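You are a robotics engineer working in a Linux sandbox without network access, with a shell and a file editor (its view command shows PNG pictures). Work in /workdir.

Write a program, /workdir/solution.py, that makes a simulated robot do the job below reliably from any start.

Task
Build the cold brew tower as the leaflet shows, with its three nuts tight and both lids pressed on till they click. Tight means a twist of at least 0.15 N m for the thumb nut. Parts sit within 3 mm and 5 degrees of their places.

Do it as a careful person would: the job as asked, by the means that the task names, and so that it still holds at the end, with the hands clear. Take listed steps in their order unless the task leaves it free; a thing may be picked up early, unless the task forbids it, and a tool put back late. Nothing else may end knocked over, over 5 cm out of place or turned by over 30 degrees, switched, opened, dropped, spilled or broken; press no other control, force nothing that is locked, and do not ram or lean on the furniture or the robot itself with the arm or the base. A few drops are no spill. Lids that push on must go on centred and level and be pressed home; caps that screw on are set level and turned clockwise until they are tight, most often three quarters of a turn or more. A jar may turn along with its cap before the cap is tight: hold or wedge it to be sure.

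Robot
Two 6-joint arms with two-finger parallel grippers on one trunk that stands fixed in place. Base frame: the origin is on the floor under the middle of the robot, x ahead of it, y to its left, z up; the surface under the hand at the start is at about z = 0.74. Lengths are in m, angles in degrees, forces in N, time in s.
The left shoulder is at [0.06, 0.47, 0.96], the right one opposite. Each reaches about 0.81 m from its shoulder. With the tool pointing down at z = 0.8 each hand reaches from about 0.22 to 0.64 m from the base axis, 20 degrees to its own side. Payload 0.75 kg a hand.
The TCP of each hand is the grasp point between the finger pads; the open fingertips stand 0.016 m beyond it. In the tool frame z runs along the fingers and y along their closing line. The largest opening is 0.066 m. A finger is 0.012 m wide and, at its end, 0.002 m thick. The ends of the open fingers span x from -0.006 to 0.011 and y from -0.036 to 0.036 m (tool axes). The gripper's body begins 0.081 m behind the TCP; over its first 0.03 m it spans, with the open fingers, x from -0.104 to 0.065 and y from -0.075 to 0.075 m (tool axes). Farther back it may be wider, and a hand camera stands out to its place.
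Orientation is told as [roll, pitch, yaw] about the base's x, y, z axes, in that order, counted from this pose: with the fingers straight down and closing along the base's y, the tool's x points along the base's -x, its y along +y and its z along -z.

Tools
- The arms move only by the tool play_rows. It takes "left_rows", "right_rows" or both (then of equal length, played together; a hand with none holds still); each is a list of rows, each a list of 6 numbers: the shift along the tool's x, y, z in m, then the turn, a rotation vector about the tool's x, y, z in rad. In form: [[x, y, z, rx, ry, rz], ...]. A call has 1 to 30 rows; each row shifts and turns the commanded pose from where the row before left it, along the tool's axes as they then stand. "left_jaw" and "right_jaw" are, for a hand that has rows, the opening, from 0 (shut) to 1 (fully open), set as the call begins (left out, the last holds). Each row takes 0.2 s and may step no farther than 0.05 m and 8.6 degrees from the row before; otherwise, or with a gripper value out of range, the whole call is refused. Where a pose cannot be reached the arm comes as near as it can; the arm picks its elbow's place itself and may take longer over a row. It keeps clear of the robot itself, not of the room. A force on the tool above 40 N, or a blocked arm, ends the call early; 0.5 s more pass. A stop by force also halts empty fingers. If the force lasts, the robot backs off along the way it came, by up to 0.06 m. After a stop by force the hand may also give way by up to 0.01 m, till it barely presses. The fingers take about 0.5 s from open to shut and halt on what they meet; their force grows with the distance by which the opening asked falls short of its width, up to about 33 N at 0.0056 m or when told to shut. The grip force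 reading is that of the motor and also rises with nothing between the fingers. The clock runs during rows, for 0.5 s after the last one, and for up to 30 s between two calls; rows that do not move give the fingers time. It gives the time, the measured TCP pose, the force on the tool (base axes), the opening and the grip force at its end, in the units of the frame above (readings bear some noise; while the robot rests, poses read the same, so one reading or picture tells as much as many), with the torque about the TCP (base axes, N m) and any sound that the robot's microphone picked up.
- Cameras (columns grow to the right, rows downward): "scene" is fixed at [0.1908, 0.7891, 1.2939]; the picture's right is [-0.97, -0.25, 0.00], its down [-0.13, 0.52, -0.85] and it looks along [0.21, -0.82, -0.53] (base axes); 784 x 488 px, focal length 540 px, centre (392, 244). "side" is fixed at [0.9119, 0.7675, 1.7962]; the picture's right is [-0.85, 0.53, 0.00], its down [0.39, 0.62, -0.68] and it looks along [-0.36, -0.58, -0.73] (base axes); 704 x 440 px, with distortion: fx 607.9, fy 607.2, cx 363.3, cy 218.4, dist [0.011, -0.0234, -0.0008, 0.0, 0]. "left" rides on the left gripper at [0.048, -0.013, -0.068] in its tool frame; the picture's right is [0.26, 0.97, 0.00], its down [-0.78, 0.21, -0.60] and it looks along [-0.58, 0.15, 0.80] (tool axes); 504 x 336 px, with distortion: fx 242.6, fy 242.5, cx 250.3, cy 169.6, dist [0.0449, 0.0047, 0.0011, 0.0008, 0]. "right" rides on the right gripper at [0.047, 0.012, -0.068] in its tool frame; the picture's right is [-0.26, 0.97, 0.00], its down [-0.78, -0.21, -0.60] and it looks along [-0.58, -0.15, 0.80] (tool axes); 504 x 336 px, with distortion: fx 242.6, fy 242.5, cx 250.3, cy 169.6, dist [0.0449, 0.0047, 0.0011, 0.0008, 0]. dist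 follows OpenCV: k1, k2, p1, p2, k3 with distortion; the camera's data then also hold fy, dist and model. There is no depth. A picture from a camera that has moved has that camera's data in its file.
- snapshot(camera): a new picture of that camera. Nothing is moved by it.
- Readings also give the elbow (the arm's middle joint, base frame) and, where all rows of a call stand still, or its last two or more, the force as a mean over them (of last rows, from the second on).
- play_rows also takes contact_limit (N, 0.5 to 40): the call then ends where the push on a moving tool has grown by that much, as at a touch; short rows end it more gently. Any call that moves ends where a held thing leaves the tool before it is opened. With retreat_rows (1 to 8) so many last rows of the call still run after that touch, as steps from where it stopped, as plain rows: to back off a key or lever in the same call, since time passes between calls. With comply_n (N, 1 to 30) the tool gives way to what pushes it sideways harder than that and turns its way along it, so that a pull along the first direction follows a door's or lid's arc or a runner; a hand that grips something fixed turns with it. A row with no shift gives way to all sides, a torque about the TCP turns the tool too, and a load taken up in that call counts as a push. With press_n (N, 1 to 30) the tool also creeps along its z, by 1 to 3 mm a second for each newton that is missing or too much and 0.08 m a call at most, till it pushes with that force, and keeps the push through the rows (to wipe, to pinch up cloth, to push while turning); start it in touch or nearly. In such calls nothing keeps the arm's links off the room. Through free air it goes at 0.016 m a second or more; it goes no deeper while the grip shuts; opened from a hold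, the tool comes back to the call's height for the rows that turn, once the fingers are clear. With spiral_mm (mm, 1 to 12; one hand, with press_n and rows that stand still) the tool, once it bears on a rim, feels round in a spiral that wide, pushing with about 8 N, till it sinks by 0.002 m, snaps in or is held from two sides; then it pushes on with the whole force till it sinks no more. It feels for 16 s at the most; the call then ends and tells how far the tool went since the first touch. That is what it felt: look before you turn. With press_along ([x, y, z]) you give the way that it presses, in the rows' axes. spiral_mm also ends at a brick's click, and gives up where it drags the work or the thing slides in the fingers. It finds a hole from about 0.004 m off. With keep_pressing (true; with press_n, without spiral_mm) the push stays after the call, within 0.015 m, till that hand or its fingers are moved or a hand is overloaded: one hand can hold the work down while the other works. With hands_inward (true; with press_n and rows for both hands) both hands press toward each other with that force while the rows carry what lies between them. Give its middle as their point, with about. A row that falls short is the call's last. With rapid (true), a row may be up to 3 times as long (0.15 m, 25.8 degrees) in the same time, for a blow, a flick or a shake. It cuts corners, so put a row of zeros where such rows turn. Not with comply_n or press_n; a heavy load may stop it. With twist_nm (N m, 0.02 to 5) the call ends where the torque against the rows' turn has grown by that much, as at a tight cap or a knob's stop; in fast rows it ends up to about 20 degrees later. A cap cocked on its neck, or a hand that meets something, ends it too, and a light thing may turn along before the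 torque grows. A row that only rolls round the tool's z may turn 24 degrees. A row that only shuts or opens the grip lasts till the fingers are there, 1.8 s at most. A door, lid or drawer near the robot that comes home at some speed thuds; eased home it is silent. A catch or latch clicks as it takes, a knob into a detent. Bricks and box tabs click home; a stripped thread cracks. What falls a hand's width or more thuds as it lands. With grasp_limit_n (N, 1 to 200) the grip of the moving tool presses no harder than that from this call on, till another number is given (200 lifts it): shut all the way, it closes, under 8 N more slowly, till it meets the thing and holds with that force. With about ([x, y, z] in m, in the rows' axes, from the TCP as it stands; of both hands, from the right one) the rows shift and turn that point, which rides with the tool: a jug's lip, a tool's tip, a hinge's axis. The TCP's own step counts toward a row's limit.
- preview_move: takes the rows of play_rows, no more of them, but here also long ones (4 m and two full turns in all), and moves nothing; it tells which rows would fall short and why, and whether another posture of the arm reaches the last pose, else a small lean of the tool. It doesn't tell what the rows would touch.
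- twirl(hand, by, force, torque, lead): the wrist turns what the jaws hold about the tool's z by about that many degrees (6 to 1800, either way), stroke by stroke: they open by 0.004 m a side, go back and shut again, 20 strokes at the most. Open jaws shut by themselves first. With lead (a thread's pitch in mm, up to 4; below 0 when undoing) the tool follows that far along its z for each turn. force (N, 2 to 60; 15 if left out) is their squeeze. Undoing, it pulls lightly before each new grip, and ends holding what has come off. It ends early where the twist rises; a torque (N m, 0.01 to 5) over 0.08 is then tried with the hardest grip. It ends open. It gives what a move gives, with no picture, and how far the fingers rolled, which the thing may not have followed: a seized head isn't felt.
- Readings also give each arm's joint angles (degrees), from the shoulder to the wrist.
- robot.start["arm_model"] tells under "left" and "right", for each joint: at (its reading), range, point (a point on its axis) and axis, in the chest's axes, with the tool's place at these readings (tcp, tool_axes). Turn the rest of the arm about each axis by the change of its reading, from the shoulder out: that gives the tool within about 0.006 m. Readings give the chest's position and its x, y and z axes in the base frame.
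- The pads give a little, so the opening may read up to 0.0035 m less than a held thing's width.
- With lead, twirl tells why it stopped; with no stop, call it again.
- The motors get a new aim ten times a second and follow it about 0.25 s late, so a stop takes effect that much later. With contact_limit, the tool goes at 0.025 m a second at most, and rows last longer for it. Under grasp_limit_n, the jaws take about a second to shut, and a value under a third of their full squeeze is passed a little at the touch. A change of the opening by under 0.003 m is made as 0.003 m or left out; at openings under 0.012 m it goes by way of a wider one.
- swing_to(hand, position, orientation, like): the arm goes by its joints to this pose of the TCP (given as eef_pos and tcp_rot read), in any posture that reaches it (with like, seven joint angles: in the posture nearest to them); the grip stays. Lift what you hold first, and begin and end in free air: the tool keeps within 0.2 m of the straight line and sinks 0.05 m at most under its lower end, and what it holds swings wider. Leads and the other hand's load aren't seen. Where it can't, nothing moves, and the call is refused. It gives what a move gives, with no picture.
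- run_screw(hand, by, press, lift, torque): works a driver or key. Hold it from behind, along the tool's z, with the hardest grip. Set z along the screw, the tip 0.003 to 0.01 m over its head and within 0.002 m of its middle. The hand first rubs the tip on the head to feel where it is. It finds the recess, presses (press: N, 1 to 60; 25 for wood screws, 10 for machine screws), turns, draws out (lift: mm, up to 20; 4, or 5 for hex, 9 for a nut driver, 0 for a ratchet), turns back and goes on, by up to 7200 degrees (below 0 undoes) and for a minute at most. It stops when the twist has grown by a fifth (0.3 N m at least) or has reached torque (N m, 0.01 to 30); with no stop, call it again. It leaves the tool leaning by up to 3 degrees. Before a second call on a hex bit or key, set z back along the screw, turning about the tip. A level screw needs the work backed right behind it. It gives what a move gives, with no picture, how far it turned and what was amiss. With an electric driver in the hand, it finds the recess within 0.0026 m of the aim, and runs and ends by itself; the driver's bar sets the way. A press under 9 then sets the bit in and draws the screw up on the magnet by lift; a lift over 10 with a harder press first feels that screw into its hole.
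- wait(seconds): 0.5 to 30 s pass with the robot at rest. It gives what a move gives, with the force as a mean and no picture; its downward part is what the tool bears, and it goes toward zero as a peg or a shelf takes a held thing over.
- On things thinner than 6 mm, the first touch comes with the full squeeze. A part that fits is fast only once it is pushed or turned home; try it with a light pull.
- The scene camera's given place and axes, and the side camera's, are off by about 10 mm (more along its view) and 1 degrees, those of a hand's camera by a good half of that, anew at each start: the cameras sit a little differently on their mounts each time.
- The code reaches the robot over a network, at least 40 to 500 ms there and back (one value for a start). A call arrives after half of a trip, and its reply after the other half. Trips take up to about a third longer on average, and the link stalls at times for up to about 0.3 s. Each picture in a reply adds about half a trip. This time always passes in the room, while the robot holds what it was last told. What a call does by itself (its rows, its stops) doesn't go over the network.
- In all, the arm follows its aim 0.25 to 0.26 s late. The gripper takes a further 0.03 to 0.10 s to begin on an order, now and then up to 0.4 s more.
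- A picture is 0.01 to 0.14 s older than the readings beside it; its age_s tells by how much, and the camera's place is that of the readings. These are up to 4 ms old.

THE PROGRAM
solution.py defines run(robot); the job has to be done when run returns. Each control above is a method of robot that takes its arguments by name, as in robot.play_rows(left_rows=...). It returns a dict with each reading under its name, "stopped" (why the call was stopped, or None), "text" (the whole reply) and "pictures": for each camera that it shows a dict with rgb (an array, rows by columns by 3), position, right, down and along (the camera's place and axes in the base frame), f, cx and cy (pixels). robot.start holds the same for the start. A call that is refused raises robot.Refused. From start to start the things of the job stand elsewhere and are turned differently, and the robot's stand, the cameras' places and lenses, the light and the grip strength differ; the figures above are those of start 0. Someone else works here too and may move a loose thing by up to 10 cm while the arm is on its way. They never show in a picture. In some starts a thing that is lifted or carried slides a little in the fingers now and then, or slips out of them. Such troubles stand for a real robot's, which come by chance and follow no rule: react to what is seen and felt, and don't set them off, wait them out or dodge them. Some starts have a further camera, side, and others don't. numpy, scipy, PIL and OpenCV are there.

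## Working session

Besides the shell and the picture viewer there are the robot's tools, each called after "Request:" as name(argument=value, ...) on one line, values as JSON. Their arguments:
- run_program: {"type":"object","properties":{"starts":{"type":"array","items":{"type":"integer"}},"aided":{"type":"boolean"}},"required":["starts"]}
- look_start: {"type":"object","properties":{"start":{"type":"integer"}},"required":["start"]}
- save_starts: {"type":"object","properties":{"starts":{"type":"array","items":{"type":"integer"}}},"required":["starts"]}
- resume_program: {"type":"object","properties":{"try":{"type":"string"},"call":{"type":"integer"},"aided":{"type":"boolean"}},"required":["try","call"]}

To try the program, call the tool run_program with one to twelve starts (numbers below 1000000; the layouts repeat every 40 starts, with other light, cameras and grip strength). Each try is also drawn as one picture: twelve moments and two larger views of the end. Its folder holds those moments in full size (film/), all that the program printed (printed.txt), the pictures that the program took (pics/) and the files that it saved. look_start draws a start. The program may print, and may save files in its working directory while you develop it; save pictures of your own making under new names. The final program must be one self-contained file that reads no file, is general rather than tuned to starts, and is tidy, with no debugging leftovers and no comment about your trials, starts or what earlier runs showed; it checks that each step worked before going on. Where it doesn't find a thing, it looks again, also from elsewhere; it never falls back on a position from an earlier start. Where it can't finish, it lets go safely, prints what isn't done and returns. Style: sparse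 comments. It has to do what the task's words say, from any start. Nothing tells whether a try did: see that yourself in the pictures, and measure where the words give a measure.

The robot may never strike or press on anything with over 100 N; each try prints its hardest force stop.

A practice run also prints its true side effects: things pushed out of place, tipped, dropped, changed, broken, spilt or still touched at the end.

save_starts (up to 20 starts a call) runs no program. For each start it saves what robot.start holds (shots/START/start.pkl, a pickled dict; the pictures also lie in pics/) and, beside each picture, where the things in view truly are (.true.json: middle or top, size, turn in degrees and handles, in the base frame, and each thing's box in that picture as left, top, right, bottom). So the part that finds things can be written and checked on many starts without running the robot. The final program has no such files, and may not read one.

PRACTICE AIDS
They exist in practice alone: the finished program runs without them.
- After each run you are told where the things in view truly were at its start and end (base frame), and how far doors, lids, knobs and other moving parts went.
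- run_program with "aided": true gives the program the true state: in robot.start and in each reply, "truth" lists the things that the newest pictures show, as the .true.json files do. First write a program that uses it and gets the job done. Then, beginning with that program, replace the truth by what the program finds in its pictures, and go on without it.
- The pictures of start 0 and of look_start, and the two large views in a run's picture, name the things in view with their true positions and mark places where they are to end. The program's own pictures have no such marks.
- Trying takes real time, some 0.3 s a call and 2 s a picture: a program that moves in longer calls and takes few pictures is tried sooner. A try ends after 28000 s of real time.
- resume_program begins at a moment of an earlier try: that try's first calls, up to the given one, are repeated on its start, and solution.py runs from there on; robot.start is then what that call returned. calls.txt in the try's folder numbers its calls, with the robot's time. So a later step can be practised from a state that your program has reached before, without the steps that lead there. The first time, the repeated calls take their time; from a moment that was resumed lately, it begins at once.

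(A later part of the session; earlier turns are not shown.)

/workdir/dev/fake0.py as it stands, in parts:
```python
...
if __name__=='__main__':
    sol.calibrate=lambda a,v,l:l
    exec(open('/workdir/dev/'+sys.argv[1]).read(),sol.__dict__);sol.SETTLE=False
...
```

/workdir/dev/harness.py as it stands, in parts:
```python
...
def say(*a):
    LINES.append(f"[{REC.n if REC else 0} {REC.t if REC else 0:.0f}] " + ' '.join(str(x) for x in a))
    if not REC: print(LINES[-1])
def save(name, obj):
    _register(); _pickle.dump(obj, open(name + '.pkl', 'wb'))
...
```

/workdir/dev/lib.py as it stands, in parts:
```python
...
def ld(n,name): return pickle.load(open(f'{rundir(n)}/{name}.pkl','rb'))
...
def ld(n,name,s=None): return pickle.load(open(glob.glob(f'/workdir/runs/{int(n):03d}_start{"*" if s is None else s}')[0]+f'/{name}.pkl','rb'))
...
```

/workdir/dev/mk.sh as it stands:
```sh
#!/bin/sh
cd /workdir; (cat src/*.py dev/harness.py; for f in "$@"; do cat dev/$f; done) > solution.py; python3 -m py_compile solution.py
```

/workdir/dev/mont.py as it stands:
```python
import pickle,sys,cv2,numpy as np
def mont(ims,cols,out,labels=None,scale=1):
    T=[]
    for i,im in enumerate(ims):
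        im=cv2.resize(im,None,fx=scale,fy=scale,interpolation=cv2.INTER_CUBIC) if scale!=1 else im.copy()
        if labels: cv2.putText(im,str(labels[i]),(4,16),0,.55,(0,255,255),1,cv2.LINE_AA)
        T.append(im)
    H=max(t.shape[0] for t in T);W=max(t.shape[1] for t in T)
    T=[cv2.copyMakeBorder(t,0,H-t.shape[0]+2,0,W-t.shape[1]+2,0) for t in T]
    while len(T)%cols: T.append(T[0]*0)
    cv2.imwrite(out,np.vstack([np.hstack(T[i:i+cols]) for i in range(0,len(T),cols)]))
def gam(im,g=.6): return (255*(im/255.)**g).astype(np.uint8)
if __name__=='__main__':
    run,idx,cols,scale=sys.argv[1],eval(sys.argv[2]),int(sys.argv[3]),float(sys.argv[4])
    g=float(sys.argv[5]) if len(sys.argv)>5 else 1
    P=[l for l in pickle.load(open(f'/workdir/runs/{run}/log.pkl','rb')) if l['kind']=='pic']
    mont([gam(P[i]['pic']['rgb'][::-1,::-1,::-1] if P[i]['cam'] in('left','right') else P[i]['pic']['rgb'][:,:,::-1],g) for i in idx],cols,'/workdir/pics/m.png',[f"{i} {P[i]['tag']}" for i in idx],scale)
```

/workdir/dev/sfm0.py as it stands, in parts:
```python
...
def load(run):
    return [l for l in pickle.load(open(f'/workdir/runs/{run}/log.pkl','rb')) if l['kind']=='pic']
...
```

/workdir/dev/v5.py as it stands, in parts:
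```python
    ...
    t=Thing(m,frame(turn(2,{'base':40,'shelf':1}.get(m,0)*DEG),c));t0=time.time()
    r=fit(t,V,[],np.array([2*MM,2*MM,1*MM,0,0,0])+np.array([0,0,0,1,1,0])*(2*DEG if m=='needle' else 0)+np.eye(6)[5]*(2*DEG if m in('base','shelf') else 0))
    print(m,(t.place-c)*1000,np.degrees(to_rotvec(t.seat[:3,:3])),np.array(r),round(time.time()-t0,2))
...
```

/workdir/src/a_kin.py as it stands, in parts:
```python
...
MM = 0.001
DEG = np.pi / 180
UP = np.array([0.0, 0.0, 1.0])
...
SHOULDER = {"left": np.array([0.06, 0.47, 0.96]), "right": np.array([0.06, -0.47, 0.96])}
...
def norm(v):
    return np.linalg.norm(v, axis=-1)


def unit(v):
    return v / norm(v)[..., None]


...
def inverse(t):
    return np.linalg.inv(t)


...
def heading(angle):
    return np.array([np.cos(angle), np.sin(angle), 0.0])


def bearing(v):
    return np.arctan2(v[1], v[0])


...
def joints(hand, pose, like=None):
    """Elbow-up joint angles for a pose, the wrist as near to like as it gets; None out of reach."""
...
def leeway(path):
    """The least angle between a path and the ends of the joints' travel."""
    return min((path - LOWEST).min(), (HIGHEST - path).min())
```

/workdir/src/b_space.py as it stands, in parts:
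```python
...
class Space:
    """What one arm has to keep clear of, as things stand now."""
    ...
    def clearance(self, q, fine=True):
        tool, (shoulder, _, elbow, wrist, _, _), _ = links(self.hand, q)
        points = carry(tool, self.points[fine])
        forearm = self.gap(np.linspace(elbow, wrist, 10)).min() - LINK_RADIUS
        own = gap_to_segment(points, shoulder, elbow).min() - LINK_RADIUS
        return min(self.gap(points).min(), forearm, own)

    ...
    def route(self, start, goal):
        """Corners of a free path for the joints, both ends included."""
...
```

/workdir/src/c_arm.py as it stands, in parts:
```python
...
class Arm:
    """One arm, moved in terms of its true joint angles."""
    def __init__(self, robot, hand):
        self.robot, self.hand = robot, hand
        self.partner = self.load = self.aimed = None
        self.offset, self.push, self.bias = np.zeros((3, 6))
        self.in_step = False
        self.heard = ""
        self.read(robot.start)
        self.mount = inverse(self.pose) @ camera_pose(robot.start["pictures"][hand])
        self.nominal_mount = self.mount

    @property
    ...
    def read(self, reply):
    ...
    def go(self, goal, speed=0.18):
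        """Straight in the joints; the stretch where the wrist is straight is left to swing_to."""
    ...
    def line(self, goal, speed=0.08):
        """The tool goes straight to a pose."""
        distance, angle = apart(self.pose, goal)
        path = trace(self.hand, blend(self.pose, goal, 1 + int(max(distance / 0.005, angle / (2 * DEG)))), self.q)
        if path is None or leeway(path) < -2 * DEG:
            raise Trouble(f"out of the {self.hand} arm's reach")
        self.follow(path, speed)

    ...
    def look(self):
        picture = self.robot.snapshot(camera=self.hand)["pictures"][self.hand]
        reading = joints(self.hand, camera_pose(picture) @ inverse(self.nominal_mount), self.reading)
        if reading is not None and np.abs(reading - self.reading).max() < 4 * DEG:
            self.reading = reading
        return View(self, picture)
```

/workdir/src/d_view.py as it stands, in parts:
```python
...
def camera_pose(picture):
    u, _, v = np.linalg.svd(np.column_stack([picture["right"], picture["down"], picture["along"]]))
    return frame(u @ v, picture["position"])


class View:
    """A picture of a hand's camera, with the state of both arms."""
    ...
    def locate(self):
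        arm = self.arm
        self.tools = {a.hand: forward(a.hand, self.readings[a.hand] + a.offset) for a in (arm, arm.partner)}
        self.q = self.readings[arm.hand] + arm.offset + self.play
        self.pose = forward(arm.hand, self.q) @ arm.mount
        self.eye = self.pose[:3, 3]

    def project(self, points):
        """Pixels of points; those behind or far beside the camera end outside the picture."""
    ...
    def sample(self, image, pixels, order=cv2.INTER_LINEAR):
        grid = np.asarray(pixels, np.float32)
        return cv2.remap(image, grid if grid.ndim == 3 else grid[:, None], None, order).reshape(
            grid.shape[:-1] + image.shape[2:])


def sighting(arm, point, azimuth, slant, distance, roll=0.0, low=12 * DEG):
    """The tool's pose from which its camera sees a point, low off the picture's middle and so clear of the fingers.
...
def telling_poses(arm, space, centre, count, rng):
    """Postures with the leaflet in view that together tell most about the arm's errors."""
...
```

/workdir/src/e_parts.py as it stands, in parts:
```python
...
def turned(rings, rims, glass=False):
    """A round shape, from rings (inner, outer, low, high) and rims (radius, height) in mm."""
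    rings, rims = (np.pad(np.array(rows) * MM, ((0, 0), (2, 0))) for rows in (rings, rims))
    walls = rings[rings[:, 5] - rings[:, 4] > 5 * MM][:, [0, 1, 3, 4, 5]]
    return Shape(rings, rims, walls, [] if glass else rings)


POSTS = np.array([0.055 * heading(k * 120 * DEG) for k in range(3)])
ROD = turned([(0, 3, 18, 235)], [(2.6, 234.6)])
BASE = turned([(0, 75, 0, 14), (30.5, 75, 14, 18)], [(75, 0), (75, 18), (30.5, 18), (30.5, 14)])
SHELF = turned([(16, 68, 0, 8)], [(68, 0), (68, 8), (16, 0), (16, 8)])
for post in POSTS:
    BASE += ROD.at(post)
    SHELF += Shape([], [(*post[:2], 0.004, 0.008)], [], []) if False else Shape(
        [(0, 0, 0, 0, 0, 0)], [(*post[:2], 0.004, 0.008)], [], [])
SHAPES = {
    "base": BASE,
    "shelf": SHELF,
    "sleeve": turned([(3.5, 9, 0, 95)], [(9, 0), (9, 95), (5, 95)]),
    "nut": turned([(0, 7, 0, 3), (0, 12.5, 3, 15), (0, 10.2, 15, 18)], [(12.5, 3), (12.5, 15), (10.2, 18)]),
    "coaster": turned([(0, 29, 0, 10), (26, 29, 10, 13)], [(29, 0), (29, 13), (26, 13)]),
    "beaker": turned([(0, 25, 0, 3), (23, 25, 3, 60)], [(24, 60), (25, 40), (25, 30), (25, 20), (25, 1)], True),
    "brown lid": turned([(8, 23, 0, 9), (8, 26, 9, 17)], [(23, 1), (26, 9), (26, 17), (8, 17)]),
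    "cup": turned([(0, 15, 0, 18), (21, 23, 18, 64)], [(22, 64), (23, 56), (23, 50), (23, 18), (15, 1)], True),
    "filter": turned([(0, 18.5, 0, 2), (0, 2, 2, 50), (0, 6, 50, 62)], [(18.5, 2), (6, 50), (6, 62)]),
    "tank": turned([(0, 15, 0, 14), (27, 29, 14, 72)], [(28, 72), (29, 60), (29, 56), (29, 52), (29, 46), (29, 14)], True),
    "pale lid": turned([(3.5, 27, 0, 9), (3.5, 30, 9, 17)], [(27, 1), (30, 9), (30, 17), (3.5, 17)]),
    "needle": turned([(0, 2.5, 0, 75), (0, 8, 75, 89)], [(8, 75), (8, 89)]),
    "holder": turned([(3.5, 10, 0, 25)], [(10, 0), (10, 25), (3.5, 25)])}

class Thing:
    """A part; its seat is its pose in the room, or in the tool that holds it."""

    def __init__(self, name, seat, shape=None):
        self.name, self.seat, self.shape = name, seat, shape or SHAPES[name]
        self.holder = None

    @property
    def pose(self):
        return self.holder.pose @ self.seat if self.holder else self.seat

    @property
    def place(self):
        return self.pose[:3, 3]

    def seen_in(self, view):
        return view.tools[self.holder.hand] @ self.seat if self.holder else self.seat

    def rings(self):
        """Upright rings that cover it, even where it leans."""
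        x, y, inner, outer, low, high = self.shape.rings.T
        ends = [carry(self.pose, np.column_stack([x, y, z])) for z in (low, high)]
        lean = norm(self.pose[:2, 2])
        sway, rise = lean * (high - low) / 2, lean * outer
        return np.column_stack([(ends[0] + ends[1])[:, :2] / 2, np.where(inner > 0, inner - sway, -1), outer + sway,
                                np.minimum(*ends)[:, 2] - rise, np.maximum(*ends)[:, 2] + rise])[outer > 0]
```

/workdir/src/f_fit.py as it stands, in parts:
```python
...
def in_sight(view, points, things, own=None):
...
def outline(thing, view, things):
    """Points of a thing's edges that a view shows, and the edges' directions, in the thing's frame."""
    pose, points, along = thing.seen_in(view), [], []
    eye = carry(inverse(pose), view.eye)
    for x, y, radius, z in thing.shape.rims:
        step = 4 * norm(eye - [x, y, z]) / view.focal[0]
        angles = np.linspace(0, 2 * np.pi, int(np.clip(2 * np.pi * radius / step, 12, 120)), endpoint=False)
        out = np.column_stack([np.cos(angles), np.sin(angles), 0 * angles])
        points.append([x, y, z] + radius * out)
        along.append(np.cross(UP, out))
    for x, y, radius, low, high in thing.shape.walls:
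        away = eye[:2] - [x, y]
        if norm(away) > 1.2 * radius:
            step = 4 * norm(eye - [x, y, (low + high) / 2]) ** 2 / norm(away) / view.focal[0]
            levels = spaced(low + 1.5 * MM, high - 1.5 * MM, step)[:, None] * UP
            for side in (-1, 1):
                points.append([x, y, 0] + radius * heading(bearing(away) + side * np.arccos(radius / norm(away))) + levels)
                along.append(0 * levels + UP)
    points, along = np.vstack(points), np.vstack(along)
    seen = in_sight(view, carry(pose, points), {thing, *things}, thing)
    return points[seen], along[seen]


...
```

```bash
cd /workdir; python3 - <<'E'
p='src/f_fit.py';s=open(p).read()
s=s.replace("pose, points, along = thing.seen_in(view), [], []","pose, points, along = thing.seen_in(view), [np.zeros((0, 3))], [np.zeros((0, 3))]")
open(p,'w').write(s)
p='src/e_parts.py';s=open(p).read()
a=s.index('POSTS =');b=s.index('class Thing')
s=s[:a]+'''POSTS = np.array([0.055 * heading(k * 120 * DEG) for k in range(3)])
ROD = turned([(0, 3, 18, 235)], [(2.6, 234.6)])
BASE = turned([(0, 75, 0, 14), (30.5, 75, 14, 18)], [(75, 0), (75, 18), (30.5, 18), (30.5, 14)])
SHELF = turned([(16, 68, 0, 8)], [(68, 0), (68, 8), (16, 0), (16, 8)])
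SHAPES = {
    "base": sum(map(ROD.at, POSTS), BASE),
    "shelf": sum(map(turned([(0, 0, 0, 0)], [(4, 8)]).at, POSTS), SHELF),
    "sleeve": turned([(3.5, 9, 0, 95)], [(8.8, 0), (8.8, 95), (4.8, 95)]),
    "nut": turned([(0, 7, 0, 4), (0, 12.4, 4, 14.6), (0, 10.3, 14.6, 18)], [(12.3, 4), (12.3, 14.6), (10.3, 18)]),
    "coaster": turned([(0, 29, 0, 10), (26, 29, 10, 13)], [(29, 0), (29, 13), (26, 13)]),
    "beaker": turned([(0, 25, 0, 3), (23, 25, 3, 60)], [(24, 60), (25, 40), (25, 30), (25, 20), (24, 2)], True),
    "brown lid": turned([(7.8, 23, 0, 10), (7.8, 26, 10, 17)], [(23, 3), (26, 10), (26, 17), (7.8, 17)]),
    "cup": turned([(0, 15.5, 0, 20), (21, 23, 20, 64)], [(22, 64), (23, 56), (23, 50), (22, 20), (15, 1)], True),
    "filter": turned([(0, 18.5, 0, 4), (0, 2, 4, 50), (0, 6.3, 50, 62)], [(18.5, 4), (6.3, 50), (6.3, 61.5)]),
    "tank": turned([(0, 15.5, 0, 14), (27, 29, 14, 72)], [(28, 72), (29, 58), (29, 55), (29, 50), (29, 45), (28, 14)], True),
    "pale lid": turned([(3.5, 27, 0, 10), (3.5, 30, 10, 17)], [(27, 3), (30, 10), (30, 17), (3.5, 17)]),
    "needle": turned([(0, 2.5, 0, 75), (0, 8, 75, 89)], [(8, 75), (8, 89)]),
    "holder": turned([(3.5, 10, 0, 25)], [(10, 0), (10, 25), (3.5, 25)])}


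'''+s[b:]
open(p,'w').write(s)
p='dev/v5.py';s=open(p).read()
s=s.replace("np.array([2*MM,2*MM,1*MM,0,0,0])","np.array([3*MM,3*MM,1.5*MM,0,0,0])")
open(p,'w').write(s)
E
cd dev; python3 v5.py
```

```text
nut [ 2.09 -1.12  0.23] [0. 0. 0.] [  0.79 235.  ] 0.1
     (12.3,4.0)->(12.1,6.0) 0.25 | (12.3,14.6)->(12.5,14.4) 0.35 | (10.3,18.0)->(10.2,18.0) 0.42 | wall 12.4->12.5 0.31
beaker [-1.69 -2.82  1.87] [0. 0. 0.] [  0.4 279. ] 0.14
     (24.0,60.0)->(24.3,59.8) 0.26 | (25.0,40.0)->(25.1,40.8) 0.23 | (25.0,30.0)->(25.2,30.1) 0.25 | (25.0,20.0)->(24.2,19.0) 0.22 | (24.0,2.0)->(22.9,4.7) 0.17 | wall 25.0->25.0 0.30
cup [-2.11 -3.36  2.01] [0. 0. 0.] [  0.48 309.  ] 0.11
     (22.0,64.0)->(23.2,64.1) 0.25 | (23.0,56.0)->(22.9,55.8) 0.27 | (23.0,50.0)->(22.9,50.2) 0.26 | (22.0,20.0)->(22.6,21.8) 0.22 | (15.0,1.0)->(16.6,3.3) 0.13 | wall 15.5->15.3 0.21 | wall 23.0->23.1 0.24
tank [-2.38 -2.27  1.4 ] [0. 0. 0.] [  0.4 510. ] 0.21
     (28.0,72.0)->(27.8,71.9) 0.27 | (29.0,58.0)->(28.8,58.2) 0.21 | (29.0,55.0)->(28.7,58.0) 0.21 | (29.0,50.0)->(29.2,50.0) 0.17 | (29.0,45.0)->(28.8,45.7) 0.19 | (28.0,14.0)->(28.0,17.0) 0.19 | wall 15.5->16.1 0.19 | wall 29.0->29.3 0.27
filter [-2.66 -1.99  0.26] [0. 0. 0.] [  0.89 254.  ] 0.07
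     (18.5,4.0)->(18.5,4.2) 0.46 | (6.3,50.0)->(6.2,49.5) 0.46 | (6.3,61.5)->(6.4,61.0) 0.39 | wall 2.0->2.2 0.33 | wall 6.3->6.3 0.51
brown lid [-0.15 -0.64 -0.2 ] [0. 0. 0.] [  0.69 329.  ] 0.09
     (23.0,3.0)->(23.3,3.6) 0.45 | (26.0,10.0)->(25.9,10.9) 0.36 | (26.0,17.0)->(25.8,17.0) 0.41 | (7.8,17.0)->(7.8,17.4) 0.42 | wall 23.0->23.2 0.16 | wall 26.0->25.8 0.38
sleeve [ 3.01 -3.16  0.93] [0. 0. 0.] [  0.79 242.  ] 0.07
     (8.8,0.0)->(9.0,1.4) 0.29 | (8.8,95.0)->(8.7,94.9) 0.37 | (4.8,95.0)->(4.7,95.1) 0.31 | wall 9.0->9.0 0.38
shelf [ 2.3  -1.05  0.87] [0.   0.   1.61] [  0.76 480.  ] 0.11
     (68.0,0.0)->(67.9,0.4) 0.43 | (68.0,8.0)->(67.7,7.9) 0.51 | (16.0,0.0)->(16.7,0.6) 0.41 | (16.0,8.0)->(16.8,6.8) 0.47 | (4.0,8.0)->(3.4,6.6) 0.33 | (4.0,8.0)->(3.9,7.1) 0.45 | wall 68.0->68.1 0.45
base [ 0.39 -2.54  2.96] [ 0.    0.   39.39] [   0.89 1848.  ] 0.41
     (75.0,0.0)->(74.8,2.7) 0.36 | (75.0,18.0)->(75.0,18.3) 0.49 | (30.5,18.0)->(30.2,17.7) 0.37 | (30.5,14.0)->(30.5,17.0) 0.41 | wall 75.0->74.5 0.38 | wall 3.0->3.0 0.40 | wall 3.0->2.9 0.44
needle [ 0.64 -2.27 -0.22] [-0.9  -1.53 -0.  ] [  0.74 222.  ] 0.07
     (8.0,75.0)->(8.2,76.0) 0.35 | (8.0,89.0)->(8.1,88.9) 0.34 | wall 2.5->2.5 0.23 | wall 8.0->7.9 0.39
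coaster [-0.61 -1.09  0.07] [0. 0. 0.] [  0.63 346.  ] 0.1
     (29.0,0.0)->(29.1,2.1) 0.29 | (29.0,13.0)->(29.5,13.7) 0.43 | (26.0,13.0)->(26.7,12.2) 0.32 | wall 29.0->29.2 0.31
holder [-2.14 -3.26 -0.8 ] [0. 0. 0.] [ 0.4 76. ] 0.05
     (10.0,0.0)->(10.5,2.0) 0.25 | (10.0,25.0)->(11.4,26.1) 0.21 | (3.5,25.0)->(3.7,26.4) 0.32 | wall 10.0->10.9 0.24
pale lid [ 0.43  0.09 -1.58] [0. 0. 0.] [  0.71 153.  ] 0.06
     (27.0,3.0)->(25.8,1.4) 0.38 | (30.0,10.0)->(28.6,7.0) 0.36 | (30.0,17.0)->(29.6,18.0) 0.47 | (3.5,17.0)->(3.2,18.3) 0.40 | wall 27.0->29.0 0.40 | wall 30.0->29.8 0.50
```

View /workdir/pics/m.png

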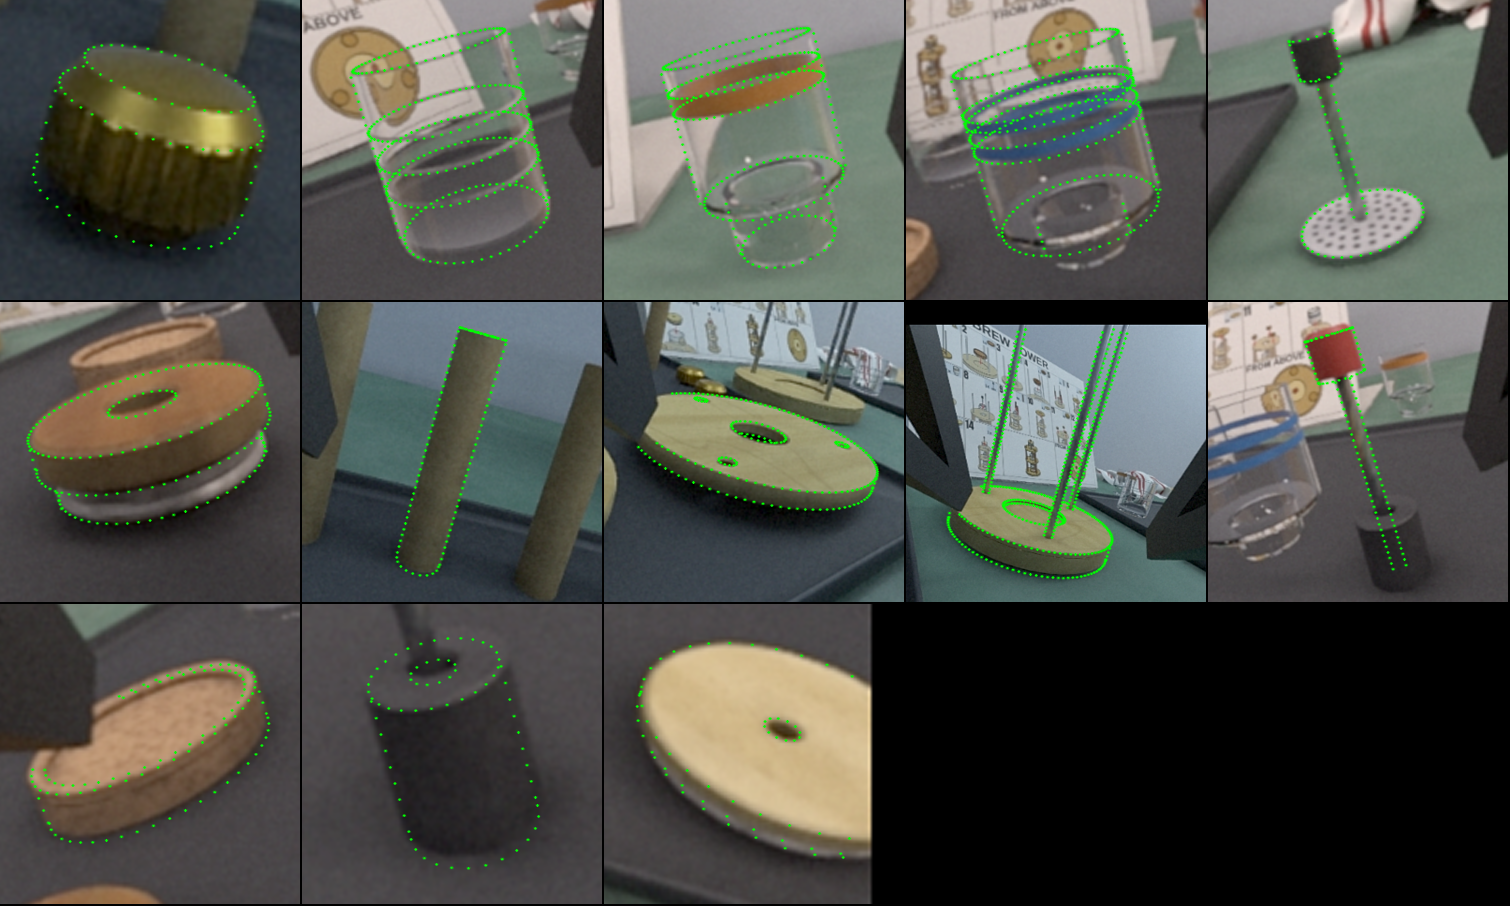

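```bash
cd /workdir/dev; cat > v6.py <<'E'
from lib import *
arms,leaflet,cal,out=ld(13,'close')
def side(v,c,x0,x1,z0,z1,k):
    d=unit((c-v.eye)*[1,1,0]);u=np.cross(d,UP);X,Z=np.meshgrid(np.arange(x0,x1,1/k),np.arange(z1,z0,-1/k))
    im=np.clip(v.sample(v.tones,v.project(c+MM*(X[...,None]*u+Z[...,None]*UP)),cv2.INTER_CUBIC)*1.3,0,255).astype(np.uint8)[...,::-1].copy()
    for z in range(int(np.ceil(z0/5))*5,z1,5): y=int((z1-z)*k);cv2.line(im,(0,y),(14,y),(0,255,255));cv2.line(im,(im.shape[1]-14,y),(im.shape[1],y),(0,255,255));cv2.putText(im,str(z),(15,y+4),0,.4,(0,255,255))
    for x in range(int(np.ceil(x0/5))*5,x1,5): X=int((x-x0)*k);cv2.line(im,(X,0),(X,10),(0,255,255));cv2.putText(im,str(x),(X-6,22),0,.35,(0,255,255))
    return im
B=np.array([.5354,.1255,.74]);tip=B+.055*heading((39.4+120)*DEG)
for i in (1,2):
    v=out[i][5];e=unit((v.eye-B)*[1,1,0]);z=np.arange(-4,28,.5)
    print(i,' '.join(f'{a}:{int(b)}' for a,b in zip(z,v.sample(v.tones,v.project(B+.075*e+z[:,None]*MM*UP)).mean(1))))
ims=[side(out[2][5],B,50,90,-8,32,9),side(out[14][5],tip,-20,20,205,245,9),side(out[11][5],np.array([.5381,.4709,.745]),-20,20,-10,30,9),side(out[33][5],np.array([.3998,-.1946,.745]),-35,5,-10,30,9),side(out[27][5],np.array([.5066,-.2243,.7464]),-40,40,-6,78,4.3)]
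mont(ims,5,'/workdir/pics/m.png')
# pale lid from the first close-up run
P=[l for l in pickle.load(open('/workdir/runs/004_start0/log.pkl','rb')) if l['kind']=='pic'];print([(i,p['tag']) for i,p in enumerate(P) if 'lid' in str(p['tag']) or 'pale' in str(p['tag'])])
E
python3 v6.py
```

```text
1 -4.0:67 -3.5:66 -3.0:64 -2.5:65 -2.0:65 -1.5:64 -1.0:64 -0.5:62 0.0:59 0.5:56 1.0:54 1.5:51 2.0:50 2.5:49 3.0:48 3.5:47 4.0:46 4.5:50 5.0:56 5.5:60 6.0:62 6.5:64 7.0:65 7.5:67 8.0:66 8.5:66 9.0:65 9.5:63 10.0:62 10.5:63 11.0:64 11.5:66 12.0:67 12.5:69 13.0:70 13.5:70 14.0:71 14.5:72 15.0:71 15.5:71 16.0:69 16.5:66 17.0:62 17.5:59 18.0:63 18.5:67 19.0:70 19.5:73 20.0:79 20.5:91 21.0:102 21.5:110 22.0:118 22.5:122 23.0:125 23.5:124 24.0:124 24.5:123 25.0:123 25.5:123 26.0:122 26.5:121 27.0:120 27.5:120
2 -4.0:82 -3.5:80 -3.0:78 -2.5:77 -2.0:77 -1.5:72 -1.0:70 -0.5:68 0.0:65 0.5:61 1.0:56 1.5:51 2.0:47 2.5:41 3.0:36 3.5:31 4.0:31 4.5:25 5.0:18 5.5:25 6.0:42 6.5:52 7.0:53 7.5:55 8.0:56 8.5:56 9.0:53 9.5:53 10.0:54 10.5:55 11.0:56 11.5:57 12.0:56 12.5:57 13.0:60 13.5:59 14.0:59 14.5:61 15.0:61 15.5:60 16.0:60 16.5:59 17.0:60 17.5:55 18.0:55 18.5:61 19.0:62 19.5:63 20.0:63 20.5:64 21.0:81 21.5:104 22.0:119 22.5:127 23.0:126 23.5:125 24.0:124 24.5:125 25.0:123 25.5:122 26.0:123 26.5:124 27.0:124 27.5:127
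[(16, 'lid1'), (17, 'lid2')]
```

View /workdir/pics/m.png

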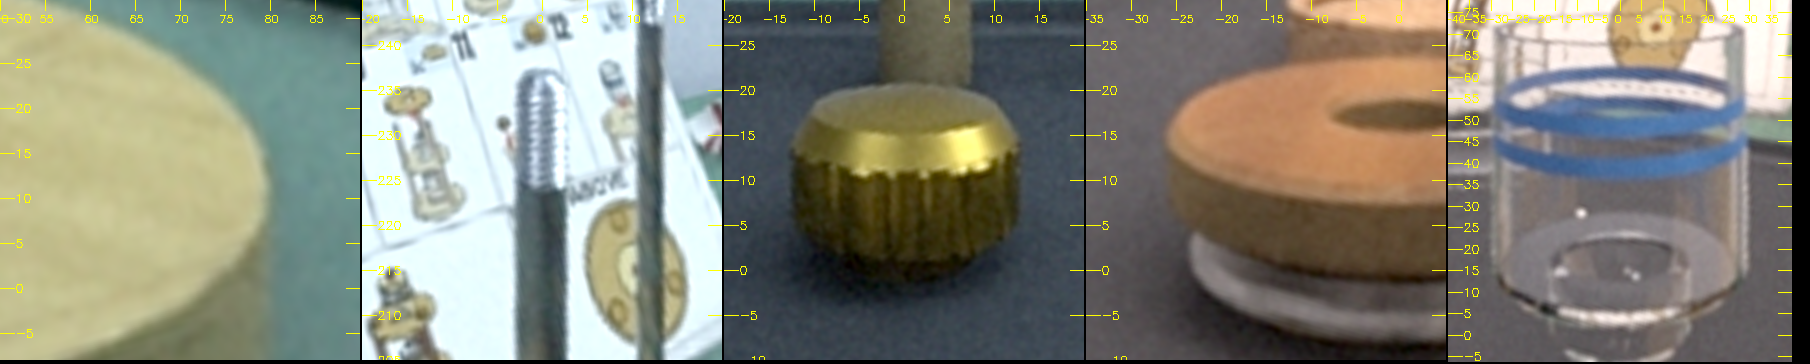

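```bash
cd /workdir; python3 - <<'E'
p='src/e_parts.py';s=open(p).read()
a=s.index('POSTS =');b=s.index('class Thing')
s=s[:a]+'''POSTS = np.array([0.055 * heading(k * 120 * DEG) for k in range(3)])
ROD = turned([(0, 3, 20, 235)], [(2.3, 235)])
PLATE = turned([(0, 75, 4, 16), (30.3, 75, 16, 20)], [(75, 4.3), (75, 20), (30.3, 20), (30.3, 16.5)])
BOARD = turned([(16.7, 68, 0, 8)], [(67.9, 0.2), (67.9, 8), (16.7, 0.3), (16.9, 7.5)])
SHAPES = {
    "base": sum(map(ROD.at, POSTS), PLATE),
    "shelf": sum(map(turned([(0, 0, 0, 0)], [(3.9, 7.6)]).at, POSTS), BOARD),
    "sleeve": turned([(3.5, 9, 0, 95)], [(8.9, 0.5), (8.8, 95), (4.7, 95)]),
    "nut": turned([(0, 9, 0, 5), (0, 12.5, 5, 14.5), (0, 10.3, 14.5, 18)], [(12.2, 5.5), (12.4, 14.5), (10.3, 18)]),
    "coaster": turned([(0, 29.2, 0, 10), (26.4, 29.2, 10, 13)], [(29, 1), (29.2, 13), (26.4, 12.5)]),
    "beaker": turned([(0, 25, 0, 3), (23, 25, 3, 60)], [(24.2, 60), (25.1, 40.5), (25.1, 30.3), (25.1, 20), (23.5, 3.5)], True),
    "brown lid": turned([(7.8, 23.2, 0, 10), (7.8, 25.9, 10, 16)], [(23.2, 2.6), (25.9, 10), (25.8, 16), (7.8, 16)]),
    "cup": turned([(0, 15.4, 0, 21), (21, 23, 21, 64)], [(22.4, 64), (22.9, 56), (22.9, 50.2), (22.5, 21.5), (15, 1)], True),
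    "filter": turned([(0, 18.5, 0, 4), (0, 2.1, 4, 50), (0, 6.3, 50, 62)], [(18.5, 4.2), (6.3, 49.8), (6.3, 61.3)]),
    "tank": turned([(0, 15.5, 0, 16), (27, 29.1, 16, 72)], [(28, 72), (29, 58), (29, 54), (29, 50), (29, 46), (28, 16.5)], True),
    "pale lid": turned([(3.2, 27.2, 0, 10), (3.2, 29.9, 10, 16)], [(27.2, 2.6), (29.9, 10), (29.8, 16), (3.2, 16)]),
    "needle": turned([(0, 2.5, 0, 76), (0, 8, 76, 89)], [(8.1, 76), (8, 89)]),
    "holder": turned([(3.7, 11, 0, 26)], [(11, 0), (11, 26), (3.7, 26)])}


'''+s[b:]
open(p,'w').write(s)
E
cat > src/h_bench.py <<'E'


# ---------------------------------------------------------------- the bench

PARKED = {"left": np.radians([12, -22, 105, 0, 85, 0]), "right": np.radians([-12, -22, 105, 0, 85, 0])}
LEAFLET_AHEAD = np.array([0.79, -0.08, 0.87]), unit(np.array([0.87, 0, -0.5]))
UNSEEN = [(0.48, -0.02, 0, 0.27, 0, 0.985), (0.7, 0, 0, 0.75, 0, 0.85)]


class Bench:
    """The arms, what is known of the things before them, and ways of looking."""

    def __init__(self, robot):
        self.arms = self.left, self.right = [Arm(robot, hand) for hand in SHOULDER]
        self.left.partner, self.right.partner = self.right, self.left
        self.leaflet, self.unseen, self.things = LEAFLET_AHEAD, UNSEEN, []
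        self.rng = np.random.default_rng(0)

    def space(self, arm, without=(), **options):
        rings = [ring for thing in self.things if not thing.holder and thing not in without for ring in thing.rings()]
        return Space(arm, self.unseen + rings, self.leaflet, **options)

    def travel(self, arm, q, speed=0.18):
        for corner in self.space(arm).route(arm.q, q)[1:]:
            arm.go(corner, speed)

    def park(self, arm):
        if np.abs(arm.q - PARKED[arm.hand]).max() > 3 * DEG:
            self.travel(arm, PARKED[arm.hand])

    def wake(self):
        for arm in self.arms:
            arm.swing(arm.q - [0, max(0.02, (1.06 - arm.pose[2, 3]) / 0.45), 0, 0, 0, 0])
        for arm in self.arms:
            self.park(arm)

    def calibrate(self):
        views = []
        for attempt in range(3):
            for arm in self.arms:
                for q in telling_poses(arm, self.space(arm), self.leaflet[0], 7 if attempt else 12, self.rng):
                    self.travel(arm, q)
                    views.append(arm.look())
                self.park(arm)
            try:
                self.leaflet = calibrate(self.arms, views, self.leaflet)
                return
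            except Trouble:
                if attempt == 2:
                    raise

    def survey(self, spots, count, arms=None):
        """Pictures, from as many sides as may be, of places on the table."""
        pool = []
        for arm in arms or self.arms:
            space = self.space(arm, other=False)
            for spot, (swing, slant, distance) in zip(self.rng.choice(spots, 700), self.rng.uniform(
                    [-45, 5, 0.2], [45, 55, 0.45], (700, 3))):
                azimuth = bearing(spot - SHOULDER[arm.hand]) + swing * DEG
                q = joints(arm.hand, sighting(arm, spot, azimuth, slant * DEG, distance, low=5 * DEG))
                if q is not None and leeway(q) > 4 * DEG and q[4] > 12 * DEG and space.clearance(q, False) > 0.03:
                    view = arm.glimpse(q)
                    rays = view.eye - spots
                    pool.append((arm, q, in_sight(view, spots, []) * rays[:, 2] ** 0.5 / norm(rays) ** 2.5 / 12))
        covered, chosen, views = np.zeros(len(spots)), [], []
        for _ in range(min(count, len(pool))):
            best = int(np.argmin([np.exp(-covered - np.minimum(gain, 1)).sum() for _, _, gain in pool]))
            arm, q, gain = pool.pop(best)
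            covered += np.minimum(gain, 1)
            chosen.append((arm, q))
            pool = [entry for entry in pool if entry[0] is not arm or np.abs(entry[1] - q).max() > 12 * DEG]
        for arm in self.arms:
            tour = [q for owner, q in chosen if owner is arm]
            if tour:
                self.park(arm.partner)
            while tour:
                self.travel(arm, tour.pop(int(np.argmin([np.abs(q - arm.q).max() for q in tour]))))
                views.append(arm.look())
        return views
E
python3 - <<'E'
p='/workdir/src/c_arm.py';s=open(p).read()
s=s.replace('''        self.mount = inverse(self.pose) @ camera_pose(robot.start["pictures"][hand])
        self.nominal_mount = self.mount
''','''        self.lens = robot.start["pictures"][hand]
        self.mount = self.nominal_mount = inverse(self.pose) @ camera_pose(self.lens)
''')
s+='''
    def glimpse(self, q):
        """The view that the camera would have at these joint angles."""
        view = View(self, self.lens)
        view.readings[self.hand] = q - self.offset
        view.locate()
        return view
'''
open(p,'w').write(s)
E
cat > dev/x5.py <<'E'
@harnessed
def run(robot):
    b = Bench(robot); b.wake()
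    cal = []; c0 = calibrate
    def spy(arms, views, leaflet): cal[:] = views; return c0(arms, views, leaflet)
    globals()['calibrate'] = spy
    b.calibrate()
    say(b.leaflet, np.degrees(np.std([v.play for v in cal], 0)) * 100)
    spots = np.array([[x, y, 0.77] for x in np.arange(0.25, 0.77, 0.04) for y in np.arange(-0.7, 0.58, 0.04)])
    spots = spots[((spots - b.leaflet[0]) @ b.leaflet[1] < -0.02) | (abs(spots[:, 1] - b.leaflet[0][1]) > 0.2)]
    t = _time.time(); views = b.survey(spots, 18); say('survey', _time.time() - t)
    save('survey', (b, cal, views, robot.truth))
E
sed -i "s/sol.calibrate=lambda a,v,l:l/sol.calibrate=lambda a,v,l:l;sol.save=lambda *a:0/" dev/fake0.py; cd dev; time python3 fake0.py x5.py 8; cat /tmp/say.txt; cd ..; dev/mk.sh x5.py
```

```text
[93 139] real 2 cpu 3
[56 89] (array([ 0.79, -0.08,  0.87]), array([ 0.87,  0.  , -0.5 ])) [0. 0. 0. 0. 0. 0.]
[93 139] survey 1.0525877475738525
[93 139] real 2 cpu 3
real	0m2.777s
user	0m2.897s
sys	0m0.068s
```

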